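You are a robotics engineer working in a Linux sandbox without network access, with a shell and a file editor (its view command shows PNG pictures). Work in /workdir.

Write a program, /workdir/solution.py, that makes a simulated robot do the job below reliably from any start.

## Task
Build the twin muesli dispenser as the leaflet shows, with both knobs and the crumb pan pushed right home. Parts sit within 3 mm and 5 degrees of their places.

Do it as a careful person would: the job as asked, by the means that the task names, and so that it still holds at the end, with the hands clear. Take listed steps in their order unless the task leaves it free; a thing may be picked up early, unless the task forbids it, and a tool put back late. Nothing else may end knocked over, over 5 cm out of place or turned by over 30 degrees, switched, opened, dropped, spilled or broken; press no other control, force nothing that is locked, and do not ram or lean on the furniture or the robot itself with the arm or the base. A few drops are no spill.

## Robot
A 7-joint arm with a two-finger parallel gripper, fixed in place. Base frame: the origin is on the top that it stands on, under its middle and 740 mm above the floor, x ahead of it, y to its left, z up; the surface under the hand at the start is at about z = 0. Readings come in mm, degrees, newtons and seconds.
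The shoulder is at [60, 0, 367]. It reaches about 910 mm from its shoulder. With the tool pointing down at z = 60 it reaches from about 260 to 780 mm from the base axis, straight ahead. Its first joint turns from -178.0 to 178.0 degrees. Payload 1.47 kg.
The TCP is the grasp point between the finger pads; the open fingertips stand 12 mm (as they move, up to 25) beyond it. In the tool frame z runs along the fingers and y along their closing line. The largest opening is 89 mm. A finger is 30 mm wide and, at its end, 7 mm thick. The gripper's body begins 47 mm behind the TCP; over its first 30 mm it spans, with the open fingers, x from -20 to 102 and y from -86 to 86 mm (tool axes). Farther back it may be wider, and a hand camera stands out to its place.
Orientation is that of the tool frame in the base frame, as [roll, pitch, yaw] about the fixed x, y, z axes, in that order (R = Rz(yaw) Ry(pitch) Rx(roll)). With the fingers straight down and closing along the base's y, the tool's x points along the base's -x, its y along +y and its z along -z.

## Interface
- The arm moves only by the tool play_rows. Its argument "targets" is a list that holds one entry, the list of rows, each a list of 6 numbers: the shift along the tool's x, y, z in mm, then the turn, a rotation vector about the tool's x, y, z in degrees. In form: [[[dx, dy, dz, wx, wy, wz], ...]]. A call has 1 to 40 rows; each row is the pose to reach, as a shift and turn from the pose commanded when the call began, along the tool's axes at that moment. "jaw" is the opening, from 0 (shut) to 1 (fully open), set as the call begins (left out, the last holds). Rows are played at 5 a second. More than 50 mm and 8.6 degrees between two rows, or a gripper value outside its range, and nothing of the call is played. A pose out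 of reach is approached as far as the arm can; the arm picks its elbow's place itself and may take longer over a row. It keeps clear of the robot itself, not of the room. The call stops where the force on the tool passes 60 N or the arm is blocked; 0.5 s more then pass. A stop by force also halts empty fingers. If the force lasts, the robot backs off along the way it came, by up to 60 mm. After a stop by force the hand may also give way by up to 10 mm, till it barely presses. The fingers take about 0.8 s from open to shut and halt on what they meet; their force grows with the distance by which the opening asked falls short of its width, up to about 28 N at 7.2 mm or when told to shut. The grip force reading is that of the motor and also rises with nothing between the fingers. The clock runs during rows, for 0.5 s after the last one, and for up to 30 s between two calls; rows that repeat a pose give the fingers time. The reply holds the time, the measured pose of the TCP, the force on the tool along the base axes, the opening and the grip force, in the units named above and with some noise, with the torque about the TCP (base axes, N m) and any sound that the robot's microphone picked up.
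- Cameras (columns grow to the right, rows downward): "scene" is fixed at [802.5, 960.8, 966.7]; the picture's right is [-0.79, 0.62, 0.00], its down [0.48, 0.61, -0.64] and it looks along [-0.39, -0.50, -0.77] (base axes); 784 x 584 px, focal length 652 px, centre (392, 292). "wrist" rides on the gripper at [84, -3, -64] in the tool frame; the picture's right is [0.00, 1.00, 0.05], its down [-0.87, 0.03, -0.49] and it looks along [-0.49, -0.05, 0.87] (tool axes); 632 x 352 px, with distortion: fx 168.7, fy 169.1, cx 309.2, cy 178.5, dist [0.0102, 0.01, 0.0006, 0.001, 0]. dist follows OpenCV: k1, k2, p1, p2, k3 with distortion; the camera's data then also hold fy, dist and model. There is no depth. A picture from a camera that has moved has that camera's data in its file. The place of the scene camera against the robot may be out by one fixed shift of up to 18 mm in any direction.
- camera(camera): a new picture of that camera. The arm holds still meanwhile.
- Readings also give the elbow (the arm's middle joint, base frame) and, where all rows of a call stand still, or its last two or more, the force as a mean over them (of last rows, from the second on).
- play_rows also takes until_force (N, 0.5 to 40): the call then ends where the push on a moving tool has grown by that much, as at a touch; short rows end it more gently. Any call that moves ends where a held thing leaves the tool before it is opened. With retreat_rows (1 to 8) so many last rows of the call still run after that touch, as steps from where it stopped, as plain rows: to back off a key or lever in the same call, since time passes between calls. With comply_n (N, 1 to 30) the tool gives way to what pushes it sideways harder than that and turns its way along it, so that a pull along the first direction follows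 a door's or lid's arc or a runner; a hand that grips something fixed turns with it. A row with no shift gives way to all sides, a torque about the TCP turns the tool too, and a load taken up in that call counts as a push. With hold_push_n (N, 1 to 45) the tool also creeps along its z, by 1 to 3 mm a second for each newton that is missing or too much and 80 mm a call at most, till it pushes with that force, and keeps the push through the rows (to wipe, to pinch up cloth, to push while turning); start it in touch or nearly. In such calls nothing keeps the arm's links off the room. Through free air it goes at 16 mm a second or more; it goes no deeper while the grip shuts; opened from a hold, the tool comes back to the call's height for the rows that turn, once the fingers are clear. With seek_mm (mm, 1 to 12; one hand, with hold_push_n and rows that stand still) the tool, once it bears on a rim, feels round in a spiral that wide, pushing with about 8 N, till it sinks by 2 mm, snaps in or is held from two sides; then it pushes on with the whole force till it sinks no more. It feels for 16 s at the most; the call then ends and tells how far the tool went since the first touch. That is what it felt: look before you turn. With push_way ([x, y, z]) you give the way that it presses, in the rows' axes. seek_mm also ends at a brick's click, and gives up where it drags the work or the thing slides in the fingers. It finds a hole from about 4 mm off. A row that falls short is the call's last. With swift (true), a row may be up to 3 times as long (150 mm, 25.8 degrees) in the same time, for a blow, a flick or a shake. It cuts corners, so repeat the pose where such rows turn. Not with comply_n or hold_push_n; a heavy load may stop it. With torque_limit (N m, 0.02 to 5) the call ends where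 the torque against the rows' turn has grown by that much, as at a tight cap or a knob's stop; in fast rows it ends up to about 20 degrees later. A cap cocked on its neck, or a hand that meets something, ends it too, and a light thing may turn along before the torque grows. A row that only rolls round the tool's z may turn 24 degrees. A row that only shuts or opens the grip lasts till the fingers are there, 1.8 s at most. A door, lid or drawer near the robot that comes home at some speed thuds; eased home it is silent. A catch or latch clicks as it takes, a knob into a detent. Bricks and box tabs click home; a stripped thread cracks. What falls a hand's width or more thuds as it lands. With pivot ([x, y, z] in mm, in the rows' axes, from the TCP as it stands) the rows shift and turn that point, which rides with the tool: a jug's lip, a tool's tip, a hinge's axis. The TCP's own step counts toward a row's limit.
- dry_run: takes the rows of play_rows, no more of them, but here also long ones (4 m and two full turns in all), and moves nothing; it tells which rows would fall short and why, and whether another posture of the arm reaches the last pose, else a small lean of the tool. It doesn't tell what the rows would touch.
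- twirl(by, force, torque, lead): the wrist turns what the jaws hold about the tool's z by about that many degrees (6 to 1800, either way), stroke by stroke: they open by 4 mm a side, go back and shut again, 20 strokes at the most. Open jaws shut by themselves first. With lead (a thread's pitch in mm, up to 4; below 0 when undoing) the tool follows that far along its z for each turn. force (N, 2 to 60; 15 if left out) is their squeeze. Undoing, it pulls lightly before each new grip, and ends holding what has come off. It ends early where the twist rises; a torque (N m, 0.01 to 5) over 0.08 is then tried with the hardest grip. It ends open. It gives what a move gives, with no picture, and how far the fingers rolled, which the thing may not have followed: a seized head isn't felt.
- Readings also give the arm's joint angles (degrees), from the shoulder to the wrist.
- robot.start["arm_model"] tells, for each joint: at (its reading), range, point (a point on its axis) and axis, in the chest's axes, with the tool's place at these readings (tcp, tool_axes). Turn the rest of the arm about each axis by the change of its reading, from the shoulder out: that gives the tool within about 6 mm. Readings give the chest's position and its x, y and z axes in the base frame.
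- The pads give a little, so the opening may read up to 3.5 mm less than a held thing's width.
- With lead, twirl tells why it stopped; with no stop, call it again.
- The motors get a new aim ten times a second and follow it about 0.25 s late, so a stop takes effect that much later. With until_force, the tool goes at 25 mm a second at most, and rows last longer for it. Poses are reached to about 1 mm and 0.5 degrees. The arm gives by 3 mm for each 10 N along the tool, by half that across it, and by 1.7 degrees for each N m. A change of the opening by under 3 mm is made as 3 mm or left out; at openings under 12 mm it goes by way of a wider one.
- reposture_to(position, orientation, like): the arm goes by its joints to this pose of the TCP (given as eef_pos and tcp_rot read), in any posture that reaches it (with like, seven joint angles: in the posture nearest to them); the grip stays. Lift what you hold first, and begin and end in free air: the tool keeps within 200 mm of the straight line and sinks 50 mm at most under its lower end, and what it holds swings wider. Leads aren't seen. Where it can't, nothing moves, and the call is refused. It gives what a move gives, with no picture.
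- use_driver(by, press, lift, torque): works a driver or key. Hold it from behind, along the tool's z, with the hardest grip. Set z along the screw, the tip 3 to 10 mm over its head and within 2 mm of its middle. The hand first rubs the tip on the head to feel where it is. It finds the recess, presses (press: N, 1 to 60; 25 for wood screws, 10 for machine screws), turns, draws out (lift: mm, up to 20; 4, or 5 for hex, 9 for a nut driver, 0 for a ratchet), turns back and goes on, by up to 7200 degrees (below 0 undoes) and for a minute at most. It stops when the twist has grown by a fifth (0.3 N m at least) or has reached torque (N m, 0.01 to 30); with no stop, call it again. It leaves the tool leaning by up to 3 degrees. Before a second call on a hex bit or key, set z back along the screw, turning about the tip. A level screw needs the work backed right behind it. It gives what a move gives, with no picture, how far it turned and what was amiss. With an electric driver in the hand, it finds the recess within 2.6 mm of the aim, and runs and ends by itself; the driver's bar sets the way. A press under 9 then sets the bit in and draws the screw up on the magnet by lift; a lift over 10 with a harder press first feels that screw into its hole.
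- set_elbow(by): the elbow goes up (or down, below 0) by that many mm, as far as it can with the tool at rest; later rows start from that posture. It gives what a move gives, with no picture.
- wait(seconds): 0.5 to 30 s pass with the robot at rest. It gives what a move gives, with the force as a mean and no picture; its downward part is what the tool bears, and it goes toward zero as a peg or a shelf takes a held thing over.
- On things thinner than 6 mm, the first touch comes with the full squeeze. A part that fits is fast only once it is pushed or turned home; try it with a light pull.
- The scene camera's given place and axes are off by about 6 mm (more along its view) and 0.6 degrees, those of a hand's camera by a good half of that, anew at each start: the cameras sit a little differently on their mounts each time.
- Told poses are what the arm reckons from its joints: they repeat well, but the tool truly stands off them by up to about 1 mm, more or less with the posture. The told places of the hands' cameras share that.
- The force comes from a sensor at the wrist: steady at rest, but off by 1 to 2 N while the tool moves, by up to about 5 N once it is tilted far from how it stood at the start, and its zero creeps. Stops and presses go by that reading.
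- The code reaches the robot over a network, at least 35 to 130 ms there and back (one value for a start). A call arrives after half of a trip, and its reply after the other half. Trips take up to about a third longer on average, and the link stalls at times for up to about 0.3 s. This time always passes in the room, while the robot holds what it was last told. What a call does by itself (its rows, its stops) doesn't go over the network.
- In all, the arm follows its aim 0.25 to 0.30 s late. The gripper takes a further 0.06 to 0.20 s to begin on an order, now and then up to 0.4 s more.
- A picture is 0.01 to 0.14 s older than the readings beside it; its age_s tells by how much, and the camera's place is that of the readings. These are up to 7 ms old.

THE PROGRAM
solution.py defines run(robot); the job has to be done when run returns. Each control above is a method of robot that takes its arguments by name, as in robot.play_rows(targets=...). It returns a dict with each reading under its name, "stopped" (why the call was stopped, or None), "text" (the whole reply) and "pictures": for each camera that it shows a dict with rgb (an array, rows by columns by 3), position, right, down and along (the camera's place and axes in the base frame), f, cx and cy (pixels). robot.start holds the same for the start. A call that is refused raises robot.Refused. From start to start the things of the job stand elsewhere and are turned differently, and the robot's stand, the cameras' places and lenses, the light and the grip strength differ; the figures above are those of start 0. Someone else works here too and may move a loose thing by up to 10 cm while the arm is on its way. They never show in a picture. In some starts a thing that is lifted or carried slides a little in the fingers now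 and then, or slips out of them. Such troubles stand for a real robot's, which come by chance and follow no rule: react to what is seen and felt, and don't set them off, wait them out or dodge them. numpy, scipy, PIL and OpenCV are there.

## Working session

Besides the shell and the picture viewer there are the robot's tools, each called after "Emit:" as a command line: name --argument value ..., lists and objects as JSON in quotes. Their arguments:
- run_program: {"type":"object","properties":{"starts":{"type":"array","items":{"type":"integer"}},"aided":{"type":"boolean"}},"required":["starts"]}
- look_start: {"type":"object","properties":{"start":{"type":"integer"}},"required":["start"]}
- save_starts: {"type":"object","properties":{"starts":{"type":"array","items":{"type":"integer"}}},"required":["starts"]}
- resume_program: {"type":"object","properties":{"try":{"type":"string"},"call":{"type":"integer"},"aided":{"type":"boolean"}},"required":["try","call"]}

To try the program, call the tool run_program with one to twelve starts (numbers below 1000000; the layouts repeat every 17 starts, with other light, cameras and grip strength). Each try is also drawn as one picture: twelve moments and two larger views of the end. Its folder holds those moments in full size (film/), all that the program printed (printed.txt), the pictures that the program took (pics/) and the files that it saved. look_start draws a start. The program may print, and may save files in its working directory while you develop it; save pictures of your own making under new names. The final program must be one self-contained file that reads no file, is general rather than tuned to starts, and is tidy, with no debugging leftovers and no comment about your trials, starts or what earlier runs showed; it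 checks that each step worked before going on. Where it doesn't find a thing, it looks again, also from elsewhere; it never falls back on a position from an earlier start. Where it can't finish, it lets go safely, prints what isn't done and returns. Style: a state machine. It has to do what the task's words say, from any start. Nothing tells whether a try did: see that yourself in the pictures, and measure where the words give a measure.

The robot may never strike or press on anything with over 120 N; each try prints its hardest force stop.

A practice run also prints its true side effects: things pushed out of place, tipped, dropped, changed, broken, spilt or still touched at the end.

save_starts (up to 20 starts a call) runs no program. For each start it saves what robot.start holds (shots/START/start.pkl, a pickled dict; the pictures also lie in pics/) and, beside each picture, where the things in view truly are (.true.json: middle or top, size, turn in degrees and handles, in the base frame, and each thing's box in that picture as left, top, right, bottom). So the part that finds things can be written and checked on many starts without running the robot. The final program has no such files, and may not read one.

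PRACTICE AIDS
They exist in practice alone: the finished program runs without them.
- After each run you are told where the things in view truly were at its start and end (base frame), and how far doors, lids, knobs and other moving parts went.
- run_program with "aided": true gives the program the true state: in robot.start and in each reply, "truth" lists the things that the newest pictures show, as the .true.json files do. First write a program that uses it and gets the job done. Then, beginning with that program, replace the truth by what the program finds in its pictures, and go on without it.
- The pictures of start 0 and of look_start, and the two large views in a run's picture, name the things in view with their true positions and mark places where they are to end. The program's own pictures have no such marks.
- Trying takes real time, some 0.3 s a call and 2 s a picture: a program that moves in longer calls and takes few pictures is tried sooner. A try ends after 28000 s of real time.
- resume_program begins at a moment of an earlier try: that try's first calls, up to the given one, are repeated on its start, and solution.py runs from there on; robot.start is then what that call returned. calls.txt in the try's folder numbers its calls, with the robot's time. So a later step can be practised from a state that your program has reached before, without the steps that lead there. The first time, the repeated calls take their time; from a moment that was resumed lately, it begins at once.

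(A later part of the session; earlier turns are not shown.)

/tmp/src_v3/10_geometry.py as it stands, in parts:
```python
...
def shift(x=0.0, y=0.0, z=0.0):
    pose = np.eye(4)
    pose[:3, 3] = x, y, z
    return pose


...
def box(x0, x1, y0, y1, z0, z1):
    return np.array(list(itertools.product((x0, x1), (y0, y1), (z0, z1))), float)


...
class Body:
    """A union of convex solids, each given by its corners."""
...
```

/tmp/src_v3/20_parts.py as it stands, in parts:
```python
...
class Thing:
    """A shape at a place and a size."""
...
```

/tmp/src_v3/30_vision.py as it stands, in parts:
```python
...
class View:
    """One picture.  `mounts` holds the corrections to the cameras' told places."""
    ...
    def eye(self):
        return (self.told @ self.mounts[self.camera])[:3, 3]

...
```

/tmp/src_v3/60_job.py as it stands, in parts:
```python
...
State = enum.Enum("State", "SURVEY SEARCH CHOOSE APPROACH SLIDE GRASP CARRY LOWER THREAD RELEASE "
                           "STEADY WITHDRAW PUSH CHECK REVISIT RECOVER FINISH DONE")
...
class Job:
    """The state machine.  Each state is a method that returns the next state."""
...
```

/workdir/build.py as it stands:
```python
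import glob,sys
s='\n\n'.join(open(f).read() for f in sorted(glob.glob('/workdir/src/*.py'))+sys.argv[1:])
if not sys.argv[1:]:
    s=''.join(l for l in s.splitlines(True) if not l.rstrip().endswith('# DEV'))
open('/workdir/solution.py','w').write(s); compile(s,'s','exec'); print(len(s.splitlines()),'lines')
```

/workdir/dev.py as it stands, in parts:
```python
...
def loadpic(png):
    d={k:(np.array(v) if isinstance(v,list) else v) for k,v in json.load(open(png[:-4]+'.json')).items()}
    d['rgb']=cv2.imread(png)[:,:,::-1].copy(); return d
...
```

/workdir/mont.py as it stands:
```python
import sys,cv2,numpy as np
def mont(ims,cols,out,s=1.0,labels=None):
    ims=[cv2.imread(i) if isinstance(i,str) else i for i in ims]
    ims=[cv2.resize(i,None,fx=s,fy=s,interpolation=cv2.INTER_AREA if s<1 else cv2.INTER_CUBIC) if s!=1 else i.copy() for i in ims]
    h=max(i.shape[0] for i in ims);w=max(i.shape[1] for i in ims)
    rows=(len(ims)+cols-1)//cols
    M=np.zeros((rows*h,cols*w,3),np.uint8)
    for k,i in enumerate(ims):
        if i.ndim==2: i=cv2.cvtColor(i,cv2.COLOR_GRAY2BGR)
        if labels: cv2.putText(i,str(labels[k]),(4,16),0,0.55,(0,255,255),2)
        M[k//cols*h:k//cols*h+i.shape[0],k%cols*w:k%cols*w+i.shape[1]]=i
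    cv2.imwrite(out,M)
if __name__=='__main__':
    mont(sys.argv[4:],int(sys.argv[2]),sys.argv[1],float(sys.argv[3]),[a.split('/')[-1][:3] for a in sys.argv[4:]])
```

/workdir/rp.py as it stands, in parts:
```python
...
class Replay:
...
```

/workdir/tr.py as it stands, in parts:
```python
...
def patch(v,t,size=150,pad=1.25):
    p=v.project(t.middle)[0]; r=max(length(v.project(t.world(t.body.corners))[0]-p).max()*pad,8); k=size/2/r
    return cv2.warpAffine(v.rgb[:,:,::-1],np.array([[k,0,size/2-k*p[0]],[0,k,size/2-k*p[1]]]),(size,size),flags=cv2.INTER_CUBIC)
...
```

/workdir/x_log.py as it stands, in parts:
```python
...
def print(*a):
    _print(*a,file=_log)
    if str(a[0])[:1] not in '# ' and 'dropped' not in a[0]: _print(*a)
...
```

Emit:
run_program --starts '[137,138,139,141]'

```text
start 137: the program ran to its end; ended at 1143 s after 787 calls; force stops 0; side effects: none; picture: runs/059_start137/film.png
truly, at the start (base frame, mm): crumb pan middle [521.0, 262.0, 10.0], turned 84.0 degrees; muesli tag middle [511.0, 504.0, 21.0], turned 98.0 degrees; chute middle [145.0, 339.0, 39.0], turned 88.0 degrees; paddle wheel middle [396.0, 54.0, 13.0], turned 83.0 degrees; portion knob middle [474.0, 2.0, 14.0], turned 95.0 degrees; hopper middle [225.0, -8.0, 76.0], turned -89.0 degrees; hopper lid middle [385.0, -168.0, 9.0], turned 120.0 degrees; granola tag middle [508.0, 59.0, 21.0], turned 66.0 degrees; chute middle [256.0, 613.0, 39.0], turned 76.0 degrees; paddle wheel middle [418.0, 533.0, 13.0], turned 81.0 degrees; portion knob middle [506.0, 421.0, 14.0], turned 99.0 degrees; hopper middle [371.0, 763.0, 67.0], turned 2.0 degrees; hopper lid middle [542.0, 678.0, 9.0], turned 35.0 degrees; leaflet middle [68.0, 641.0, 123.0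], turned 85.0 degrees; dispenser stand middle [336.0, 313.0, 61.0], turned 84.0 degrees; hopper holder middle [361.0, 646.0, 4.0], turned 99.0 degrees
truly, at the end (base frame, mm): crumb pan middle [331.0, 313.0, 20.0], turned 84.0 degrees; muesli tag middle [348.0, 183.0, 140.0], turned 85.0 degrees; chute middle [333.0, 381.0, 140.0], turned 85.0 degrees; paddle wheel middle [332.0, 380.0, 147.0], turned 85.0 degrees; portion knob middle [348.0, 379.0, 147.0], turned 85.0 degrees; hopper middle [333.0, 381.0, 247.0], turned 84.0 degrees; hopper lid middle [318.0, 247.0, 331.0], turned 84.0 degrees; granola tag middle [372.0, 438.0, 140.0], turned 84.0 degrees; chute middle [319.0, 247.0, 140.0], turned 84.0 degrees; paddle wheel middle [318.0, 248.0, 147.0], turned 84.0 degrees; portion knob middle [334.0, 246.0, 147.0], turned 84.0 degrees; hopper middle [319.0, 248.0, 247.0], turned 84.0 degrees; hopper lid middle [333.0, 380.0, 331.0], turned -96.0 degrees
The dispenser is built.

start 138: the program ran to its end; ended at 1114 s after 781 calls; force stops 0; side effects: none; picture: runs/059_start138/film.png
truly, at the start (base frame, mm): crumb pan middle [302.0, 413.0, 16.0], turned 124.0 degrees; muesli tag middle [227.0, 635.0, 26.0], turned -48.0 degrees; chute middle [236.0, 115.0, 44.0], turned 133.0 degrees; paddle wheel middle [329.0, 169.0, 18.0], turned 107.0 degrees; portion knob middle [537.0, -15.0, 20.0], turned 166.0 degrees; hopper middle [270.0, 3.0, 79.0], turned -58.0 degrees; hopper lid middle [448.0, 197.0, 15.0], turned 131.0 degrees; granola tag middle [475.0, 15.0, 26.0], turned -21.0 degrees; chute middle [22.0, 480.0, 44.0], turned -62.0 degrees; paddle wheel middle [111.0, 603.0, 18.0], turned 139.0 degrees; portion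 knob middle [274.0, 591.0, 20.0], turned 138.0 degrees; hopper middle [-46.0, 634.0, 70.0], turned 135.0 degrees; hopper lid middle [99.0, 753.0, 15.0], turned -86.0 degrees; dispenser stand middle [172.0, 335.0, 65.0], turned 123.0 degrees; parts rest middle [248.0, 617.0, 10.0], turned 138.0 degrees
truly, at the end (base frame, mm): crumb pan middle [167.0, 333.0, 26.0], turned 123.0 degrees; muesli tag middle [258.0, 244.0, 141.0], turned -57.0 degrees; chute middle [128.0, 384.0, 141.0], turned 123.0 degrees; paddle wheel middle [197.0, 276.0, 148.0], turned 123.0 degrees; portion knob middle [140.0, 392.0, 148.0], turned 123.0 degrees; hopper middle [128.0, 384.0, 245.0], turned 123.0 degrees; hopper lid middle [198.0, 275.0, 326.0], turned 124.0 degrees; granola tag middle [124.0, 451.0, 141.0], turned -57.0 degrees; chute middle [199.0, 276.0, 141.0], turned 123.0 degrees; paddle wheel middle [127.0, 383.0, 148.0], turned 123.0 degrees; portion knob middle [210.0, 284.0, 148.0], turned 123.0 degrees; hopper middle [199.0, 276.0, 245.0], turned 124.0 degrees; hopper lid middle [128.0, 383.0, 326.0], turned -58.0 degrees; dispenser stand middle [172.0, 335.0, 65.0], turned 123.0 degrees
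CARRY: the stand or the part has shifted
CARRY: the held thing left the tool; the commanded pose is now the measured one
The dispenser is built.

start 139: the program ran to its end; ended at 1215 s after 835 calls; force stops 0; side effects: none; picture: runs/059_start139/film.png
truly, at the start (base frame, mm): crumb pan middle [421.0, 220.0, 8.0], turned -73.0 degrees; muesli tag middle [401.0, 502.0, 19.0], turned -81.0 degrees; chute middle [201.0, -33.0, 37.0], turned 56.0 degrees; paddle wheel middle [324.0, -42.0, 11.0], turned 99.0 degrees; portion knob middle [528.0, -169.0, 12.0], turned -156.0 degrees; hopper middle [321.0, -186.0, 74.0], turned 132.0 degrees; hopper lid middle [498.0, 23.0, 7.0], turned -52.0 degrees; granola tag middle [470.0, -191.0, 19.0], turned 38.0 degrees; chute middle [71.0, 462.0, 37.0], turned -64.0 degrees; paddle wheel middle [367.0, 370.0, 11.0], turned 98.0 degrees; portion knob middle [409.0, 447.0, 12.0], turned 109.0 degrees; hopper middle [87.0, 658.0, 65.0], turned -44.0 degrees; hopper lid middle [320.0, 661.0, 7.0], turned 156.0 degrees; dispenser stand middle [252.0, 207.0, 59.0], turned 102.0 degrees
truly, at the end (base frame, mm): crumb pan middle [247.0, 206.0, 18.0], turned 102.0 degrees; muesli tag middle [302.0, 86.0, 138.0], turned -78.0 degrees; chute middle [228.0, 271.0, 138.0], turned 102.0 degrees; paddle wheel middle [256.0, 138.0, 145.0], turned 102.0 degrees; portion knob middle [243.0, 274.0, 145.0], turned 102.0 degrees; hopper middle [257.0, 138.0, 246.0], turned 102.0 degrees; hopper lid middle [228.0, 271.0, 330.0], turned -78.0 degrees; granola tag middle [249.0, 337.0, 138.0], turned 102.0 degrees; chute middle [257.0, 138.0, 138.0], turned -78.0 degrees; paddle wheel middle [227.0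, 270.0, 145.0], turned 102.0 degrees; portion knob middle [272.0, 141.0, 145.0], turned 102.0 degrees; hopper middle [228.0, 272.0, 246.0], turned -78.0 degrees; hopper lid middle [257.0, 138.0, 330.0], turned 102.0 degrees
The dispenser is built.

start 141: the program ran to its end; ended at 1134 s after 800 calls; force stops 0; side effects: none; picture: runs/059_start141/film.png
truly, at the start (base frame, mm): crumb pan middle [417.0, -303.0, 17.0], turned 35.0 degrees; muesli tag middle [281.0, -413.0, 28.0], turned 39.0 degrees; chute middle [42.0, -213.0, 46.0], turned -15.0 degrees; paddle wheel middle [114.0, -275.0, 19.0], turned 71.0 degrees; portion knob middle [231.0, -445.0, 21.0], turned 30.0 degrees; hopper middle [-38.0, -331.0, 82.0], turned -154.0 degrees; hopper lid middle [28.0, -509.0, 16.0], turned -13.0 degrees; granola tag middle [650.0, -171.0, 28.0], turned -126.0 degrees; chute middle [313.0, 5.0, 46.0], turned -119.0 degrees; paddle wheel middle [537.0, -108.0, 19.0], turned 42.0 degrees; portion knob middle [602.0, -209.0, 21.0], turned 45.0 degrees; hopper middle [527.0, 93.0, 74.0], turned -67.0 degrees; hopper lid middle [807.0, -18.0, 16.0], turned 38.0 degrees; dispenser stand middle [318.0, -154.0, 68.0], turned 34.0 degrees; parts rest middle [265.0, -427.0, 11.0], turned 30.0 degrees
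truly, at the end (base frame, mm): crumb pan middle [304.0, -136.0, 27.0], turned 36.0 degrees; muesli tag middle [217.0, -235.0, 146.0], turned 36.0 degrees; chute middle [246.0, -172.0, 147.0], turned 36.0 degrees; paddle wheel middle [245.0, -171.0, 153.0], turned -144.0 degrees; portion knob middle [254.0, -185.0, 153.0], turned 36.0 degrees; hopper middle [246.0, -172.0, 254.0], turned 36.0 degrees; hopper lid middle [355.0, -91.0, 337.0], turned 36.0 degrees; granola tag middle [423.0, -84.0, 146.0], turned -144.0 degrees; chute middle [355.0, -91.0, 147.0], turned -143.0 degrees; paddle wheel middle [354.0, -91.0, 153.0], turned 37.0 degrees; portion knob middle [370.0, -113.0, 153.0], turned 37.0 degrees; hopper middle [356.0, -91.0, 254.0], turned -144.0 degrees; hopper lid middle [246.0, -172.0, 337.0], turned 36.0 degrees
The dispenser is built.
```

```bash
cd /workdir && python3 judge.py <<'E'
137: S 336 313 61 84|pan 331 313 20 84|m 348 183 140 85|c 333 381 140 85|w 332 380 147 85|k 348 379 147 85|h 333 381 247 84|l 318 247 331 84|g 372 438 140 84|c 319 247 140 84|w 318 248 147 84|k 334 246 147 84|h 319 248 247 84|l 333 380 331 -96
138: s 172 335 65 123|pan 167 333 26 123|m 258 244 141 -57|c 128 384 141 123|w 197 276 148 123|k 140 392 148 123|h 128 384 245 123|l 198 275 326 124|g 124 451 141 -57|c 199 276 141 123|w 127 383 148 123|k 210 284 148 123|h 199 276 245 124|l 128 383 326 -58
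139: S 252 207 59 102|pan 247 206 18 102|m 302 86 138 -78|c 228 271 138 102|w 256 138 145 102|k 243 274 145 102|h 257 138 246 102|l 228 271 330 -78|g 249 337 138 102|c 257 138 138 -78|w 227 270 145 102|k 272 141 145 102|h 228 272 246 -78|l 257 138 330 102
141: S 318 -154 68 36|pan 304 -136 27 36|m 217 -235 146 36|c 246 -172 147 36|w 245 -171 153 -144|k 254 -185 153 36|h 246 -172 254 36|l 355 -91 337 36|g 423 -84 146 -144|c 355 -91 147 -143|w 354 -91 153 37|k 370 -113 153 37|h 356 -91 254 -144|l 246 -172 337 36
E
```

```text
137 13 parts, scale 0.996, worst 2.0 mm, worst turn 1: w[1.3, 1.4, 0.3]
138 13 parts, scale 0.963, worst 2.8 mm, worst turn 1: w[2.4, 1.5, 0.2] w[-0.7, 2.0, 0.2] k[2.0, 0.2, 0.2]
139 13 parts, scale 1.000, worst 1.5 mm, worst turn 0:
141 13 parts, scale 0.993, worst 11.1 mm, worst turn 1: k[-1.2, -1.6, -0.4] k[-0.0, -11.1, -0.4]
```

View /workdir/runs/059_start141/film.png

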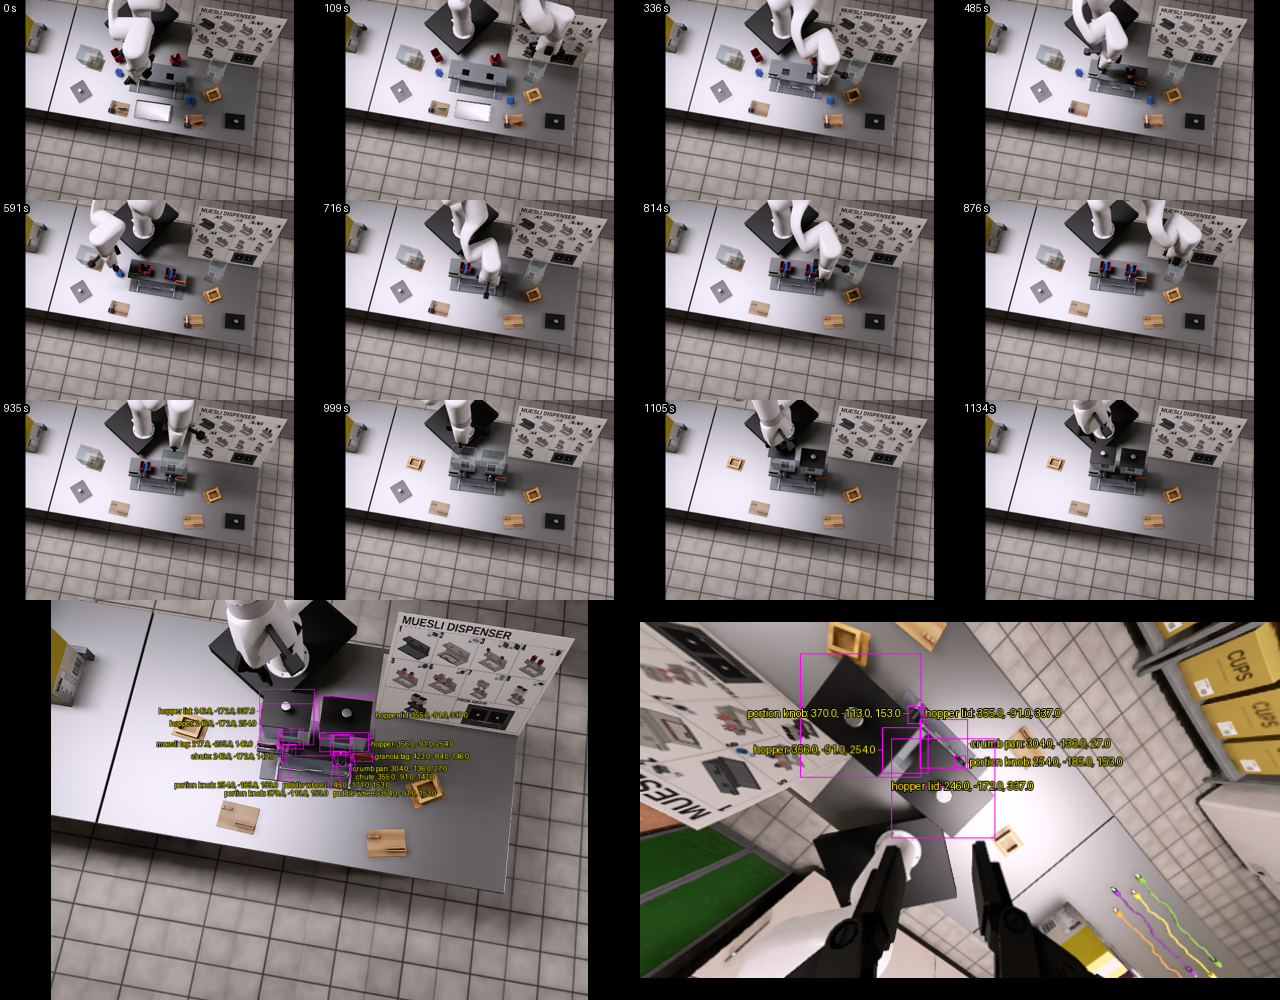

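```bash
cd /workdir && cat > pics_at.py <<'E'
import sys,glob,os
run=glob.glob(f'runs/*{sys.argv[1]}')[0]; a,b=map(float,sys.argv[2:4])
P=sorted(glob.glob(f"{run}/pics/*.png"),key=lambda f:int(os.path.basename(f).split('_')[0]))[2:]; k=0; o=[]; last=None; c=0
for l in open(f'{run}/calls.txt'):
    f=l.split()
    if not f[0].isdigit(): continue
    if f[3]=='camera': k+=1
    if a<=float(f[1])<=b:
        if f[3]=='camera': o.append(f"[{f[0]} {float(f[1]):.0f}s {os.path.basename(P[k-1])[:-4]}]")
        else: o.append(f[3][0])
print(' '.join(o))
E
python3 pics_at.py 059_start141 660 1140; ls runs/059_start141
```

```text
r r p [455 667s 484_wrist] [456 667s 485_scene] p [458 673s 487_wrist] p p p p p [464 680s 493_wrist] [465 680s 494_scene] p p p r [470 690s 499_wrist] [471 690s 500_scene] p [473 694s 502_wrist] [474 694s 503_scene] p p p p p p p p p p p p p p p p p p p p p [496 716s 525_wrist] [497 716s 526_scene] p p [500 723s 529_wrist] p p r p p p p p p p p p p p p p p [518 742s 547_wrist] p [520 744s 549_wrist] [521 744s 550_scene] r p [524 751s 553_wrist] [525 751s 554_scene] p [527 757s 556_wrist] p p [530 761s 559_wrist] [531 761s 560_scene] p p p r [536 771s 565_wrist] [537 771s 566_scene] p [539 775s 568_wrist] [540 775s 569_scene] p p p p p p p p p p p p p p p p p p p p p [562 797s 591_wrist] [563 797s 592_scene] p p [566 804s 595_wrist] p [568 804s 597_wrist] [569 805s 598_scene] r r r p [574 814s 603_wrist] [575 814s 604_scene] p p p [579 821s 608_wrist] p p p p p p p p p p p p p p [594 838s 623_wrist] p [596 841s 625_wrist] p [598 842s 627_wrist] [599 842s 628_scene] r r r r p [605 853s 634_wrist] [606 853s 635_scene] p p p p p p [613 862s 642_wrist] p [615 865s 644_wrist] p [617 866s 646_wrist] [618 866s 647_scene] r r r p [623 876s 652_wrist] [624 876s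 653_scene] p [626 878s 655_wrist] p p p p p [632 885s 661_wrist] [633 886s 662_scene] p p p r [638 896s 667_wrist] [639 896s 668_scene] p [641 900s 670_wrist] [642 900s 671_scene] p p p p p p p p p p p p p p [657 934s 686_wrist] p [659 935s 688_wrist] [660 935s 689_scene] r r r p [665 944s 694_wrist] [666 944s 695_scene] p [668 946s 697_wrist] p p p p p [674 954s 703_wrist] p p p r r r r r r [684 971s 713_wrist] [685 971s 714_scene] p [687 976s 716_wrist] [688 976s 717_scene] p p p p p p p p p p p p p p p p p p p [708 998s 737_wrist] p [710 999s 739_wrist] [711 999s 740_scene] r r r p [716 1011s 745_wrist] [717 1011s 746_scene] p [719 1016s 748_wrist] p p p p p [725 1023s 754_wrist] p p p r r r [732 1034s 761_wrist] [733 1034s 762_scene] p [735 1038s 764_wrist] [736 1038s 765_scene] p p p p p p p p p p p p p [750 1071s 779_wrist] p [752 1072s 781_wrist] [753 1072s 782_scene] r r p [757 1079s 786_wrist] [758 1079s 787_scene] p [760 1084s 789_wrist] p p p p p [766 1091s 795_wrist] p p p r r r r [774 1105s 803_wrist] [775 1105s 804_scene] p [777 1109s 806_wrist] [778 1109s 807_scene] p p p p p p p p p p p p p p p p p [796 1129s 825_wrist] p [798 1130s 827_wrist] [799 1130s 828_scene] p
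calls.txt
film
film.png
pics
printed.txt
solution.py
```

```bash
cd /workdir/runs/059_start141/pics && python3 /workdir/mont.py /workdir/v/a.png 3 1 502_wrist.png 525_wrist.png 529_wrist.png 547_wrist.png 549_wrist.png 565_wrist.png 568_wrist.png 591_wrist.png 595_wrist.png 597_wrist.png 603_wrist.png 627_wrist.png
```

```text
(no output)
```

View /workdir/v/a.png

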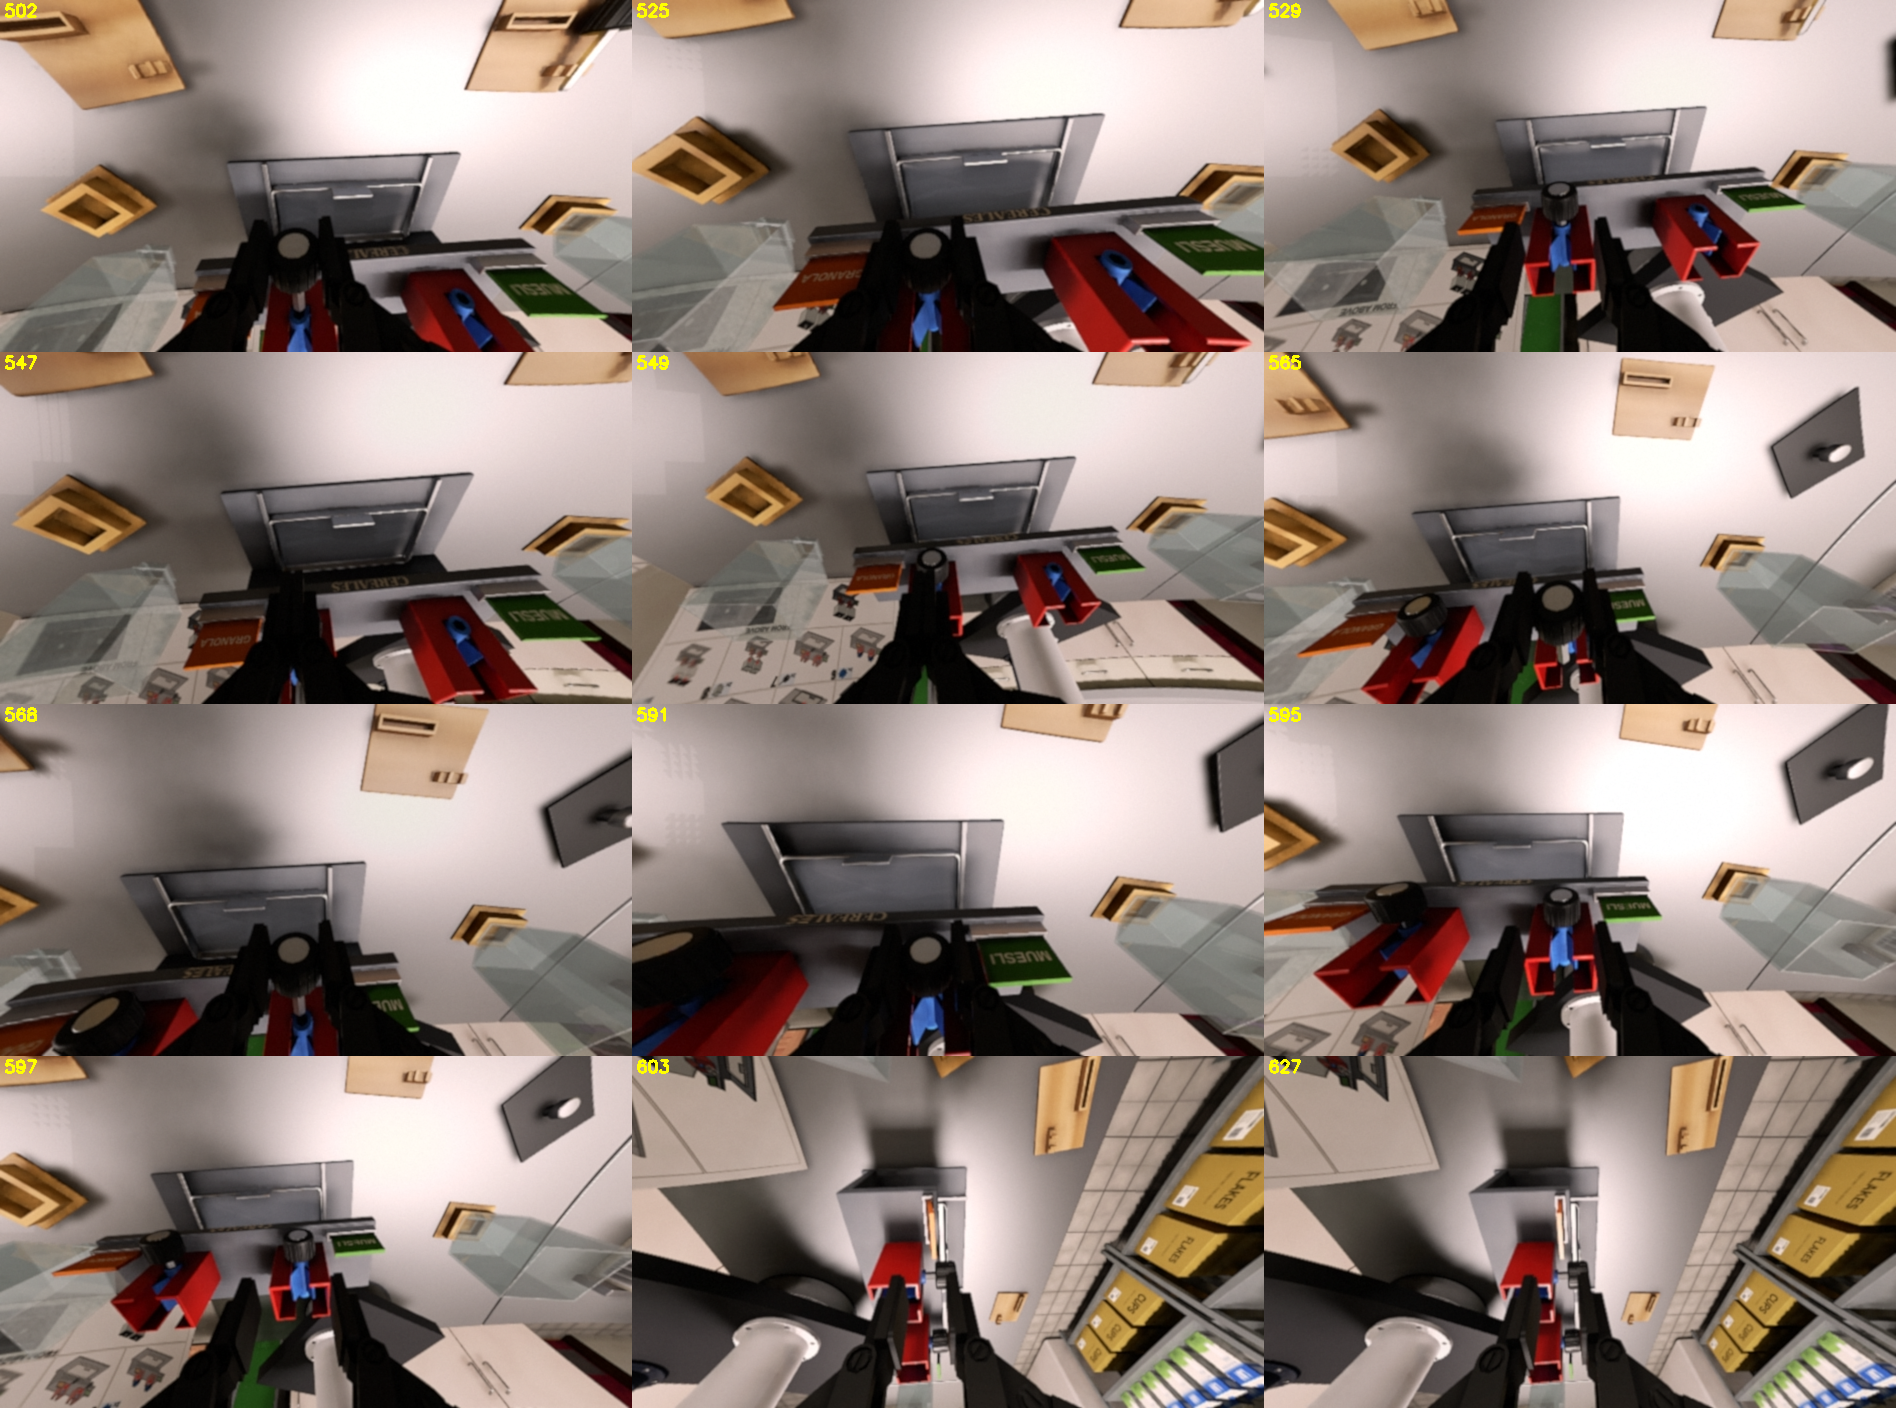

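```bash
cd /workdir && cat > zoom.py <<'E'
# zoom.py RUN x y z radius pics...
from tr import *
run=glob.glob(f'runs/*{sys.argv[1]}')[0]; c=np.array(sys.argv[2:5],float); r=float(sys.argv[5]); ims=[]
for n in sys.argv[6:]:
    f=glob.glob(f'{run}/pics/{int(n):03d}_*.png')[0]; cam=f.split('_')[-1][:-4]
    v=View(loadpic(f),cam,{'wrist':np.eye(4),'scene':np.eye(4)},[])
    im=patch(v,Thing('x',shift(*c),body=Body([box(-r,r,-r,r,-r,r)*0.6])),300,1)
    ims.append((255*(im/255)**0.6).astype(np.uint8))
mont(ims,5,'v/a.png',labels=sys.argv[6:])
E
export OMP_NUM_THREADS=1 OPENBLAS_NUM_THREADS=1; python3 zoom.py 059_start141 372 -115 153 50 529 565 595 597 603 623 625 627 634 667 526 550 554 560 566 569 592 598 628 828
```

```text
(no output)
```

View /workdir/v/a.png

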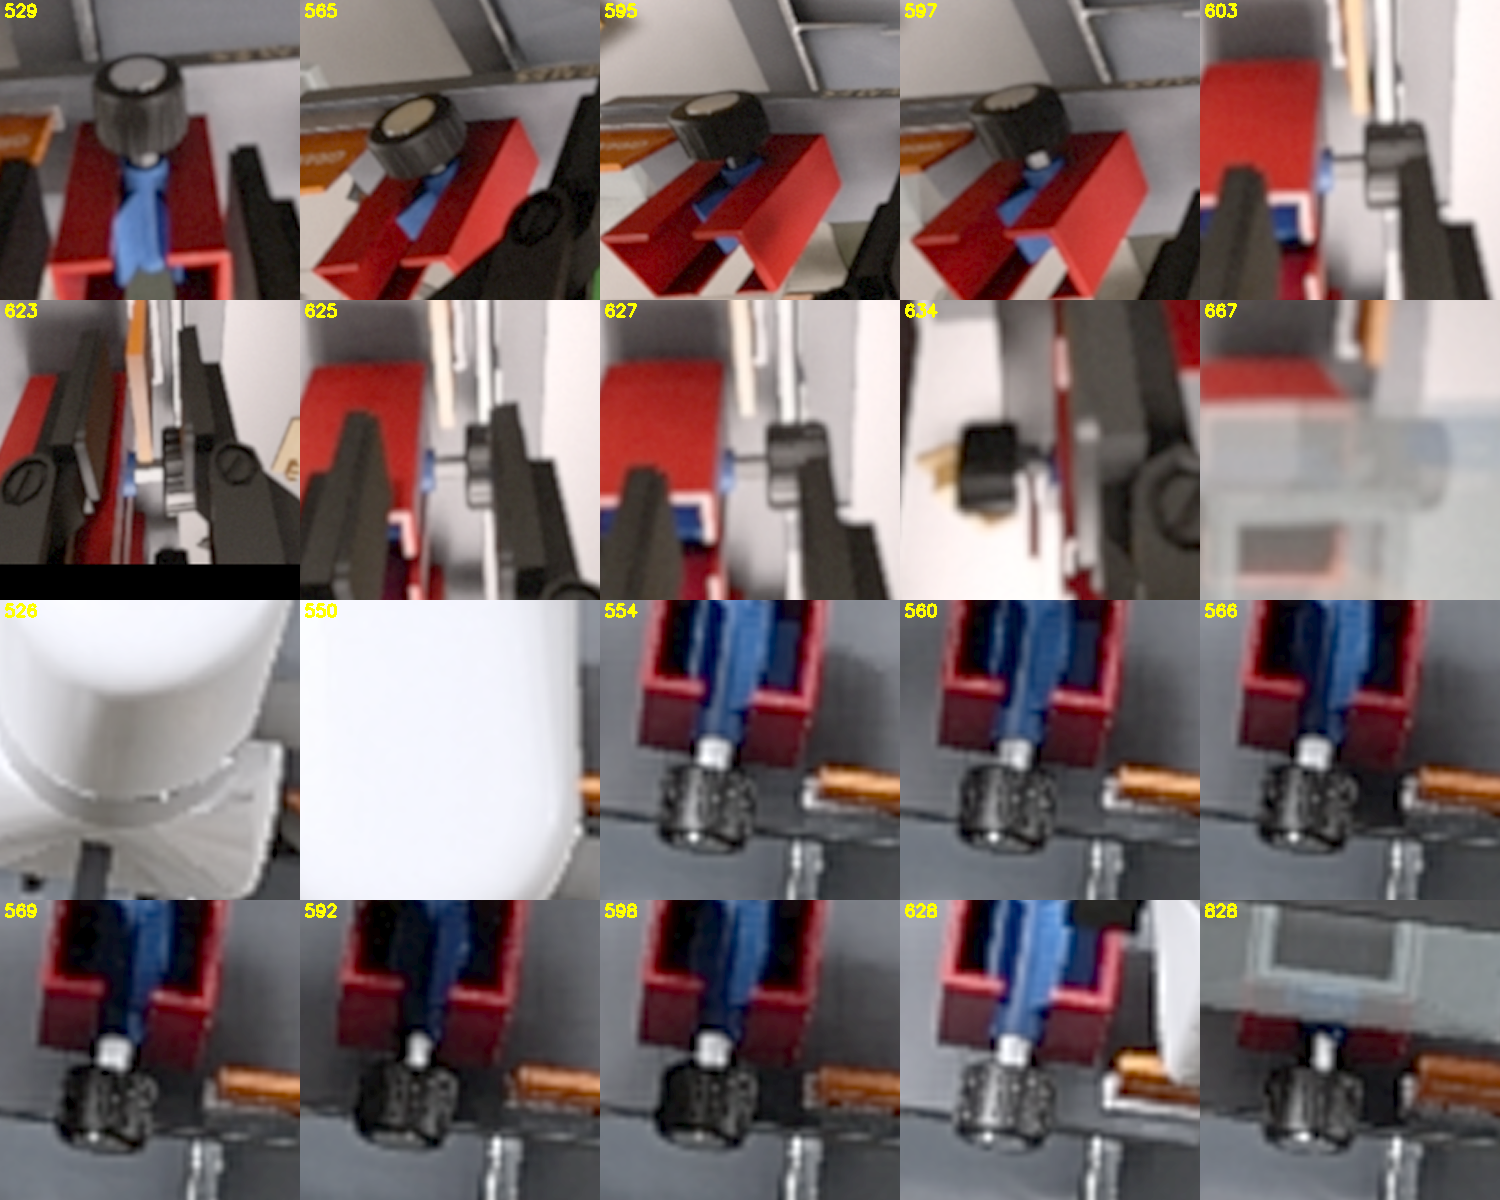

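```bash
cd /workdir && cat x_stop.py; cat > x_stop2.py <<'E'
# ---- DEV: stop after the knobs
_choose=Job.choose
def choose(s):
    r=_choose(s)
    return State.DONE if s.step and s.step.part=='hopper' else r
Job.choose=choose
E
python3 build.py x_log.py x_stop2.py
```

```text
Job.search=lambda s: State.DONE
2625 lines
```

Emit:
run_program --starts '[141]' --aided true

```text
start 141: the program ran to its end; ended at 1010 s after 695 calls; force stops 0; side effects: none; picture: runs/060_start141/film.png
truly, at the start (base frame, mm): crumb pan middle [417.0, -303.0, 17.0], turned 35.0 degrees; muesli tag middle [281.0, -413.0, 28.0], turned 39.0 degrees; chute middle [42.0, -213.0, 46.0], turned -15.0 degrees; paddle wheel middle [114.0, -275.0, 19.0], turned 71.0 degrees; portion knob middle [231.0, -445.0, 21.0], turned 30.0 degrees; hopper middle [-38.0, -331.0, 82.0], turned -154.0 degrees; hopper lid middle [28.0, -509.0, 16.0], turned -13.0 degrees; granola tag middle [650.0, -171.0, 28.0], turned -126.0 degrees; chute middle [313.0, 5.0, 46.0], turned -119.0 degrees; paddle wheel middle [537.0, -108.0, 19.0], turned 42.0 degrees; portion knob middle [602.0, -209.0, 21.0], turned 45.0 degrees; hopper middle [527.0, 93.0, 74.0], turned -67.0 degrees; hopper lid middle [807.0, -18.0, 16.0], turned 38.0 degrees; dispenser stand middle [318.0, -154.0, 68.0], turned 34.0 degrees; parts rest middle [265.0, -427.0, 11.0], turned 30.0 degrees
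truly, at the end (base frame, mm): crumb pan middle [326.0, -162.0, 27.0], turned 39.0 degrees; muesli tag middle [237.0, -257.0, 146.0], turned 38.0 degrees; chute middle [265.0, -195.0, 147.0], turned 38.0 degrees; paddle wheel middle [582.0, -190.0, 47.0], turned -135.0 degrees; portion knob middle [381.0, -125.0, 153.0], turned 38.0 degrees; hopper middle [-38.0, -331.0, 82.0], turned -154.0 degrees; hopper lid middle [28.0, -509.0, 16.0], turned -13.0 degrees; granola tag middle [441.0, -104.0, 146.0], turned -142.0 degrees; chute middle [372.0, -113.0, 147.0], turned -142.0 degrees; portion knob middle [606.0, -213.0, 34.0], turned 45.0 degrees; hopper middle [527.0, 93.0, 74.0], turned -67.0 degrees; hopper lid middle [807.0, -18.0, 16.0], turned 38.0 degrees; parts rest middle [631.0, -183.0, 11.0], turned 45.0 degrees; hopper holder middle [613.0, 12.0, 11.0], turned 64.0 degrees; dispenser stand middle [325.0, -162.0, 68.0], turned 38.0 degrees; parts rest middle [265.0, -427.0, 11.0], turned 30.0 degrees
the right knob does not sit right
THREAD: the arm fell short
CARRY: the stand or the part has shifted
CARRY: the stand or the part has shifted
CARRY: the stand or the part has shifted
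CARRY: the stand or the part has shifted
CARRY: the stand or the part has shifted
CARRY: the stand or the part has shifted
CARRY: the stand or the part has shifted
CARRY: the stand or the part has shifted
CARRY: the stand or the part has shifted
CARRY: the stand or the part has shifted
CARRY: the stand or the part has shifted
CARRY: the stand or the part has shifted
Not fitted: left knob, left hopper, right hopper, left lid, right lid
END crumb pan[0.8,-5.6,-1;1,0] muesli tag[-0.4,2.2,-0.4;0,6] granola tag[0.1,-0.9,-0.4;0,6] left wheel[254,-190,67;7,-20] right wheel[119,-190,67;7,-20] mem 656
```

```bash
cd /workdir && grep -n "wheel cost\|knob cost" runs/060_start141/log.txt | head; awk '/wheel cost/{p=1} p' runs/060_start141/log.txt | grep -vE 'release>|recover>' | cut -c1-260 | head -70
```

```text
46:#329 choose>APPR == right wheel cost 12 w56 lean 0,0 
54:#380 choose>APPR == left wheel cost 19 w56 lean 0,0 
62:#431 choose>APPR == right knob cost 34 w31 lean 0,0  cpu8
74:#541 choose>APPR == left knob cost 36 w31 lean 0,0 
90:#629 choose>APPR == left knob cost 38 w31 lean 15,15 
#329 choose>APPR == right wheel cost 12 w56 lean 0,0 
#342 approach>GRAS  whee[0.1,0,0.1|57] whee[-0.1,-0.1,0.1|62] whee[-0.3,-0.3,0.1|67]
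#345 grasp>CARR gap 55.7 
#351 carry>LOWE  held[0,-0.2,0.3|63] stand[0.4,0.3,-0.2|75] held[0,0,0.6|63] stand[0,0,0|72] stand[0.1,-0.1,0.1|67]
#374 lower>RELE  creep(0 Fmax 0.3,0.3,2.9)
#378 withdraw>CHEC  
#380 check>CHOO  stand[-0.3,0.1,-0.1|76] seated[-0.9,-0.5,0.3,-0.1,1.1,-0.2|58]
#380 choose>APPR == left wheel cost 19 w56 lean 0,0 
#391 approach>GRAS  whee[-0.1,-0.1,0|60] whee[0.2,0,-0.1|60] whee[0.5,0.1,0.1|57]
#394 grasp>CARR gap 55.7 
#403 carry>LOWE  held[0,-0.1,1.2|55] stand[0,-0.2,0.1|73] held[0,0,0.9|62] stand[-0.2,0,0|74] stand[0.1,-0.2,0|72]
#425 lower>RELE  creep(0.5 Fmax 0.5,0.7,3.4)
#429 withdraw>CHEC  
#431 check>CHOO  stand[0,0.1,0|77] seated[-0.6,-0.4,1.3,0.4,2.1,-0.1|59]
#431 choose>APPR == right knob cost 34 w31 lean 0,0  cpu8
#446 approach>GRAS  knob[0.2,0,0.1|61] knob[0.2,-0.1,0|60] knob[0.4,0.1,-0.4|44]
#449 grasp>CARR gap 31.7 
#455 carry>THRE  held[0,-1.2,-0.9|45] stand[-0.2,0.7,0|73] held[0,-1.3,-0.8|50] stand[0.2,0.5,0|73] stand[-0.2,0.2,-0.1|69]
#481 thread>RELE  creep(-0.6 Fmax 0.6,1.6,0.4) held[0,-0.4,0|41] stand[1.8,4.5,0.6|55]
#485 withdraw>PUSH  
#502 push>CHEC  stand[-1.2,2.8,1.1|62] creep(5.4 Fmax 0.5,1.8,1.1) stand[0.3,2.7,0.7|75]
the right knob does not sit right
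#509 check>PUSH  stand[-0.1,0.3,0|74] seated[0.4,-6.9,-1.1,0.9,-15,-0.1|54] seated[-1.2,-9.6,-1.3,1.2,0.1,-0.2|53]
#534 push>CHEC  stand[0,0,0|74] creep(3.3 Fmax 0.6,1.7,0.2) stand[0.1,1.7,0.4|73] creep(None Fmax 0.5,0.9,0.3)
#541 check>CHOO  stand[-0.4,3.5,0.7|74] seated[-0.5,-4.7,2,-1.2,0,0.7|44] seated[0.1,-1.1,-0.3,1.6,0,0|54]
#541 choose>APPR == left knob cost 36 w31 lean 0,0 
#555 approach>GRAS  knob[0,-0.1,0|56] knob[0.1,0,-0.1|59] knob[0.1,0.5,0|41]
#558 grasp>CARR gap 31.7 
#565 carry>THRE  held[0,-1,-0.3|53] stand[0.5,-0.3,-0.1|72] held[0,-1.1,-0.7|49] stand[0,0,0.1|72] stand[0.1,0.2,0|73]
#592 thread>None  creep(-4.1 Fmax 0.2,1.9,0.5) held[24,-3.4,-39|34] stand[-0.2,2.3,-0.5|73]
THREAD: the arm fell short
#598 carry>None  held[-25,3.6,44|33] stand[-0.2,-32,1.4|71]
CARRY: the stand or the part has shifted
#606 carry>LOWE  held[0,0,-0.4|38] stand[0.1,0.4,0.1|69] held[-0.1,-0.7,-0.2|35] stand[-0.1,-0.2,-0.1|61]
#622 lower>RELE  creep(5.6 Fmax 0.3,1,6)
#626 withdraw>CHEC  
#628 check>RECO  knob[0,1.4,0.8|41]
#629 choose>APPR == left knob cost 38 w31 lean 15,15 
#642 approach>GRAS  knob[-0.1,0.9,-0.1|33] knob[0,0.4,0.2|51] knob[0.1,-0.1,-0.2|27]
#645 grasp>CARR gap 31.9 
#649 carry>None  held[5.9,-67,-78|36] stand[0.1,0.5,0.1|69]
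CARRY: the stand or the part has shifted
#654 carry>None  held[0.1,0.5,0|38] stand[0,-0.2,0|63]
CARRY: the stand or the part has shifted
#658 carry>None  held[0.1,0.5,0|37] stand[-0.2,0,0|63]
CARRY: the stand or the part has shifted
#662 carry>None  held[0.1,0.5,0|36] stand[0,0,0|63]
CARRY: the stand or the part has shifted
#666 carry>None  held[0.1,0.5,0|39] stand[0.1,0,0|63]
CARRY: the stand or the part has shifted
#670 carry>None  held[0.2,0.6,0|39] stand[0,0,0|63]
CARRY: the stand or the part has shifted
#674 carry>None  held[0.2,0.6,0|38] stand[0,0,0|63]
CARRY: the stand or the part has shifted
#678 carry>None  held[0.2,0.6,0|39] stand[0,0,0|63]
CARRY: the stand or the part has shifted
#682 carry>None  held[0.2,0.7,0|39] stand[0,0,0|63]
CARRY: the stand or the part has shifted
#686 carry>None  held[0.2,0.6,0|39] stand[0,0,0|63]
CARRY: the stand or the part has shifted
#690 carry>None  held[0.2,0.7,0|38] stand[-0.1,0.1,0.1|62]
CARRY: the stand or the part has shifted
    #691 play_rows stopped in row 37: the force on the tool changed by as much as was ask  F [0.8, -0.5, -0.1] 
Not fitted: left knob, left hopper, right hopper, left lid, right lid
#694 finish>DONE  
END crumb pan[0.8,-5.6,-1;1,0] muesli tag[-0.4,2.2,-0.4;0,6] granola tag[0.1,-0.9,-0.4;0,6] left wheel[254,-190,67;7,-20] right wheel[119,-190,67;7,-20] mem 656
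```

```bash
cd /workdir && export OMP_NUM_THREADS=1 OPENBLAS_NUM_THREADS=1; cat > t_kn.py <<'E'
from rp import *
R=Replay(sys.argv[1])
for n,l,tr in R.L['creeps']:
    if l and ('knob' in l or 'pan' in l): print(n,l,' | '.join(f"{x[1]:.1f}({x[0]:.1f},{x[2]:.1f}) F{x[3]:.1f},{x[4]:.1f},{x[5]:.1f}" for x in tr[-14:]))
last=None
for n,x in R.shots.items():
    if x['step'] and 'knob' in x['step']:
        T=[(t['name'].split()[-1][:2],t['centre'],t['yaw'],t['tilt']) for t in x['truth'] or [] if t['name'].split()[-1] in('knob','wheel','stand','chute') and t['centre'][2]>60]
        if x['cam']=='scene' or x['state'] in('withdraw',): print(n,x['state'],x['cam'][0],*[f"{a}{[int(v) for v in b]}{c:.0f}/{d}" for a,b,c,d in T]) if T!=last else 0
        last=T
E
python3 t_kn.py 060_start141 | head -50
```

```text
92 crumb pan -0.1(-0.2,16.1) F-0.1,-0.1,-0.1 | -0.1(-0.3,13.0) F-0.1,0.1,0.0 | -0.3(-0.4,11.5) F-0.1,-0.1,0.1 | -0.5(-0.3,9.5) F-0.3,0.2,0.0 | -0.6(-0.2,6.6) F-0.2,-0.2,0.0 | -0.6(-0.2,4.9) F-0.1,-0.1,0.1 | -0.5(-0.5,2.6) F-0.0,-0.2,0.2 | -0.3(-0.4,1.7) F-0.0,0.1,0.1 | -0.7(-0.2,0.2) F0.2,-0.1,1.3 | -0.5(-0.1,0.1) F-0.1,0.3,1.9 | -0.5(0.3,0.1) F0.3,0.4,5.2
119 crumb pan -57.5(0.5,-0.3) F0.1,0.1,-0.2 | -55.5(-0.1,-0.4) F0.1,-0.3,-0.1 | -52.8(0.4,-0.5) F-0.1,-0.2,-0.3 | -50.6(-0.0,-0.3) F-0.0,-0.6,0.1 | -42.3(-0.2,-0.2) F0.1,-0.6,0.0 | -34.6(-0.4,-0.2) F0.1,-0.3,0.1 | -26.1(-0.5,-0.4) F-0.1,-0.1,0.2 | -18.9(0.3,-0.2) F0.1,-0.1,-0.2 | -10.3(-0.3,-0.4) F-0.0,-0.2,-0.1 | -2.9(-0.4,-0.3) F0.1,-0.2,0.2 | -0.6(0.3,-0.3) F-0.2,-0.9,0.0 | 0.1(0.1,-0.2) F0.3,-1.2,0.0 | 0.8(-0.0,-0.4) F0.2,-1.5,-0.1 | 2.3(-0.5,-0.4) F0.4,-1.4,0.1
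478 right knob -38.4(0.6,0.9) F-0.1,0.1,-0.1 | -36.4(0.1,1.1) F-0.1,-0.1,-0.2 | -34.0(0.8,0.6) F0.0,0.0,-0.1 | -32.1(0.3,1.2) F-0.1,-0.1,-0.3 | -23.9(-0.0,1.0) F0.2,-0.1,0.0 | -16.3(0.5,1.5) F-0.2,-1.4,-0.1 | -15.6(0.4,1.4) F0.2,-1.6,0.0 | -14.1(0.4,1.1) F0.2,-0.1,-0.2 | -12.9(0.3,0.8) F0.1,-0.1,-0.2 | -12.1(0.0,1.5) F0.1,0.0,-0.3 | -3.9(0.5,1.1) F0.2,-0.1,-0.4 | -1.9(0.0,1.4) F0.6,-1.5,-0.1 | -1.2(-0.1,1.3) F0.6,-1.3,0.2 | 0.6(0.5,1.3) F0.5,-1.5,0.3
497 right knob -21.6(-0.2,-0.3) F0.1,-0.1,0.0 | -19.8(0.4,-0.5) F0.0,-0.1,-0.1 | -17.3(0.1,-0.3) F-0.0,-0.2,-0.1 | -15.2(-0.2,-0.4) F-0.1,-0.0,0.0 | -12.9(0.3,-0.5) F0.1,-0.4,0.0 | -10.6(-0.2,0.7) F0.1,-0.1,-0.1 | -8.4(0.5,0.3) F0.1,-0.2,-0.2 | -6.6(0.3,0.3) F0.5,-1.8,1.1 | -5.4(0.0,0.2) F0.4,-1.7,0.1
522 right knob -22.7(-0.3,-0.3) F-0.1,-0.0,-0.1 | -20.5(0.4,-0.2) F0.1,0.2,0.2 | -18.2(0.0,-0.3) F-0.1,0.1,-0.1 | -16.3(-0.1,-0.4) F0.2,-0.2,-0.1 | -13.7(0.2,-0.3) F0.3,0.0,0.0 | -11.5(0.1,-0.5) F0.4,0.2,-0.2 | -8.7(-0.2,-0.4) F0.2,0.1,0.0 | -6.6(0.3,-0.4) F0.1,-0.7,-0.1 | -5.1(0.3,-0.1) F0.6,-1.7,0.1 | -3.3(-0.0,-0.0) F0.5,-1.6,0.1
531 right knob -1.8(-0.2,-0.0) F0.4,-0.5,0.0 | -0.7(-0.3,0.2) F0.5,-0.4,0.1 | 0.0(-0.5,0.4) F0.5,-0.4,-0.1 | 2.2(0.5,0.2) F-0.0,0.1,0.1 | 3.2(0.6,0.1) F0.3,-0.1,0.1 | 3.9(0.5,0.3) F0.5,-0.9,0.3 | 5.7(-0.1,0.4) F0.4,-0.7,0.0
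587 left knob -40.5(0.8,1.0) F-0.1,-0.0,-0.1 | -38.3(0.5,0.8) F-0.1,-0.0,-0.1 | -35.9(0.4,1.8) F0.1,-0.1,-0.1 | -33.6(-0.0,1.2) F0.0,0.0,-0.2 | -31.7(-0.3,1.3) F0.1,0.2,-0.4 | -23.9(0.5,1.2) F0.1,0.0,-0.4 | -15.9(0.4,1.2) F0.1,-0.3,-0.4 | -7.7(-0.2,1.4) F-0.0,-0.2,-0.4 | -0.9(0.4,0.9) F-0.0,0.1,-0.5 | -0.1(0.3,0.9) F-0.0,-0.2,-0.5 | 0.8(0.1,0.6) F-0.1,-0.1,-0.4 | 1.7(-0.1,1.6) F-0.0,-0.7,-0.5 | 2.7(0.5,1.6) F0.1,-1.9,-0.1 | 4.1(0.2,1.5) F-0.0,-1.9,-0.2
484 withdraw w ch[251, -175, 147]35/0 wh[250, -175, 153]-145/90 kn[373, -117, 153]34/92 ch[360, -96, 147]-146/0 wh[359, -95, 154]33/90 st[311, -143, 68]36/0
524 push s ch[249, -173, 147]36/0 wh[248, -173, 153]-144/90 kn[368, -109, 153]36/92 ch[357, -93, 147]-144/0 st[309, -141, 68]36/0
555 approach s ch[247, -171, 147]37/0 wh[246, -172, 153]-143/90 kn[362, -102, 153]37/91 st[307, -139, 68]37/0
633 approach s ch[265, -195, 147]38/0 kn[381, -125, 153]38/91 ch[372, -113, 147]-142/0 st[325, -162, 68]38/0
642 approach s ch[265, -195, 147]38/0 st[325, -162, 68]38/0
```

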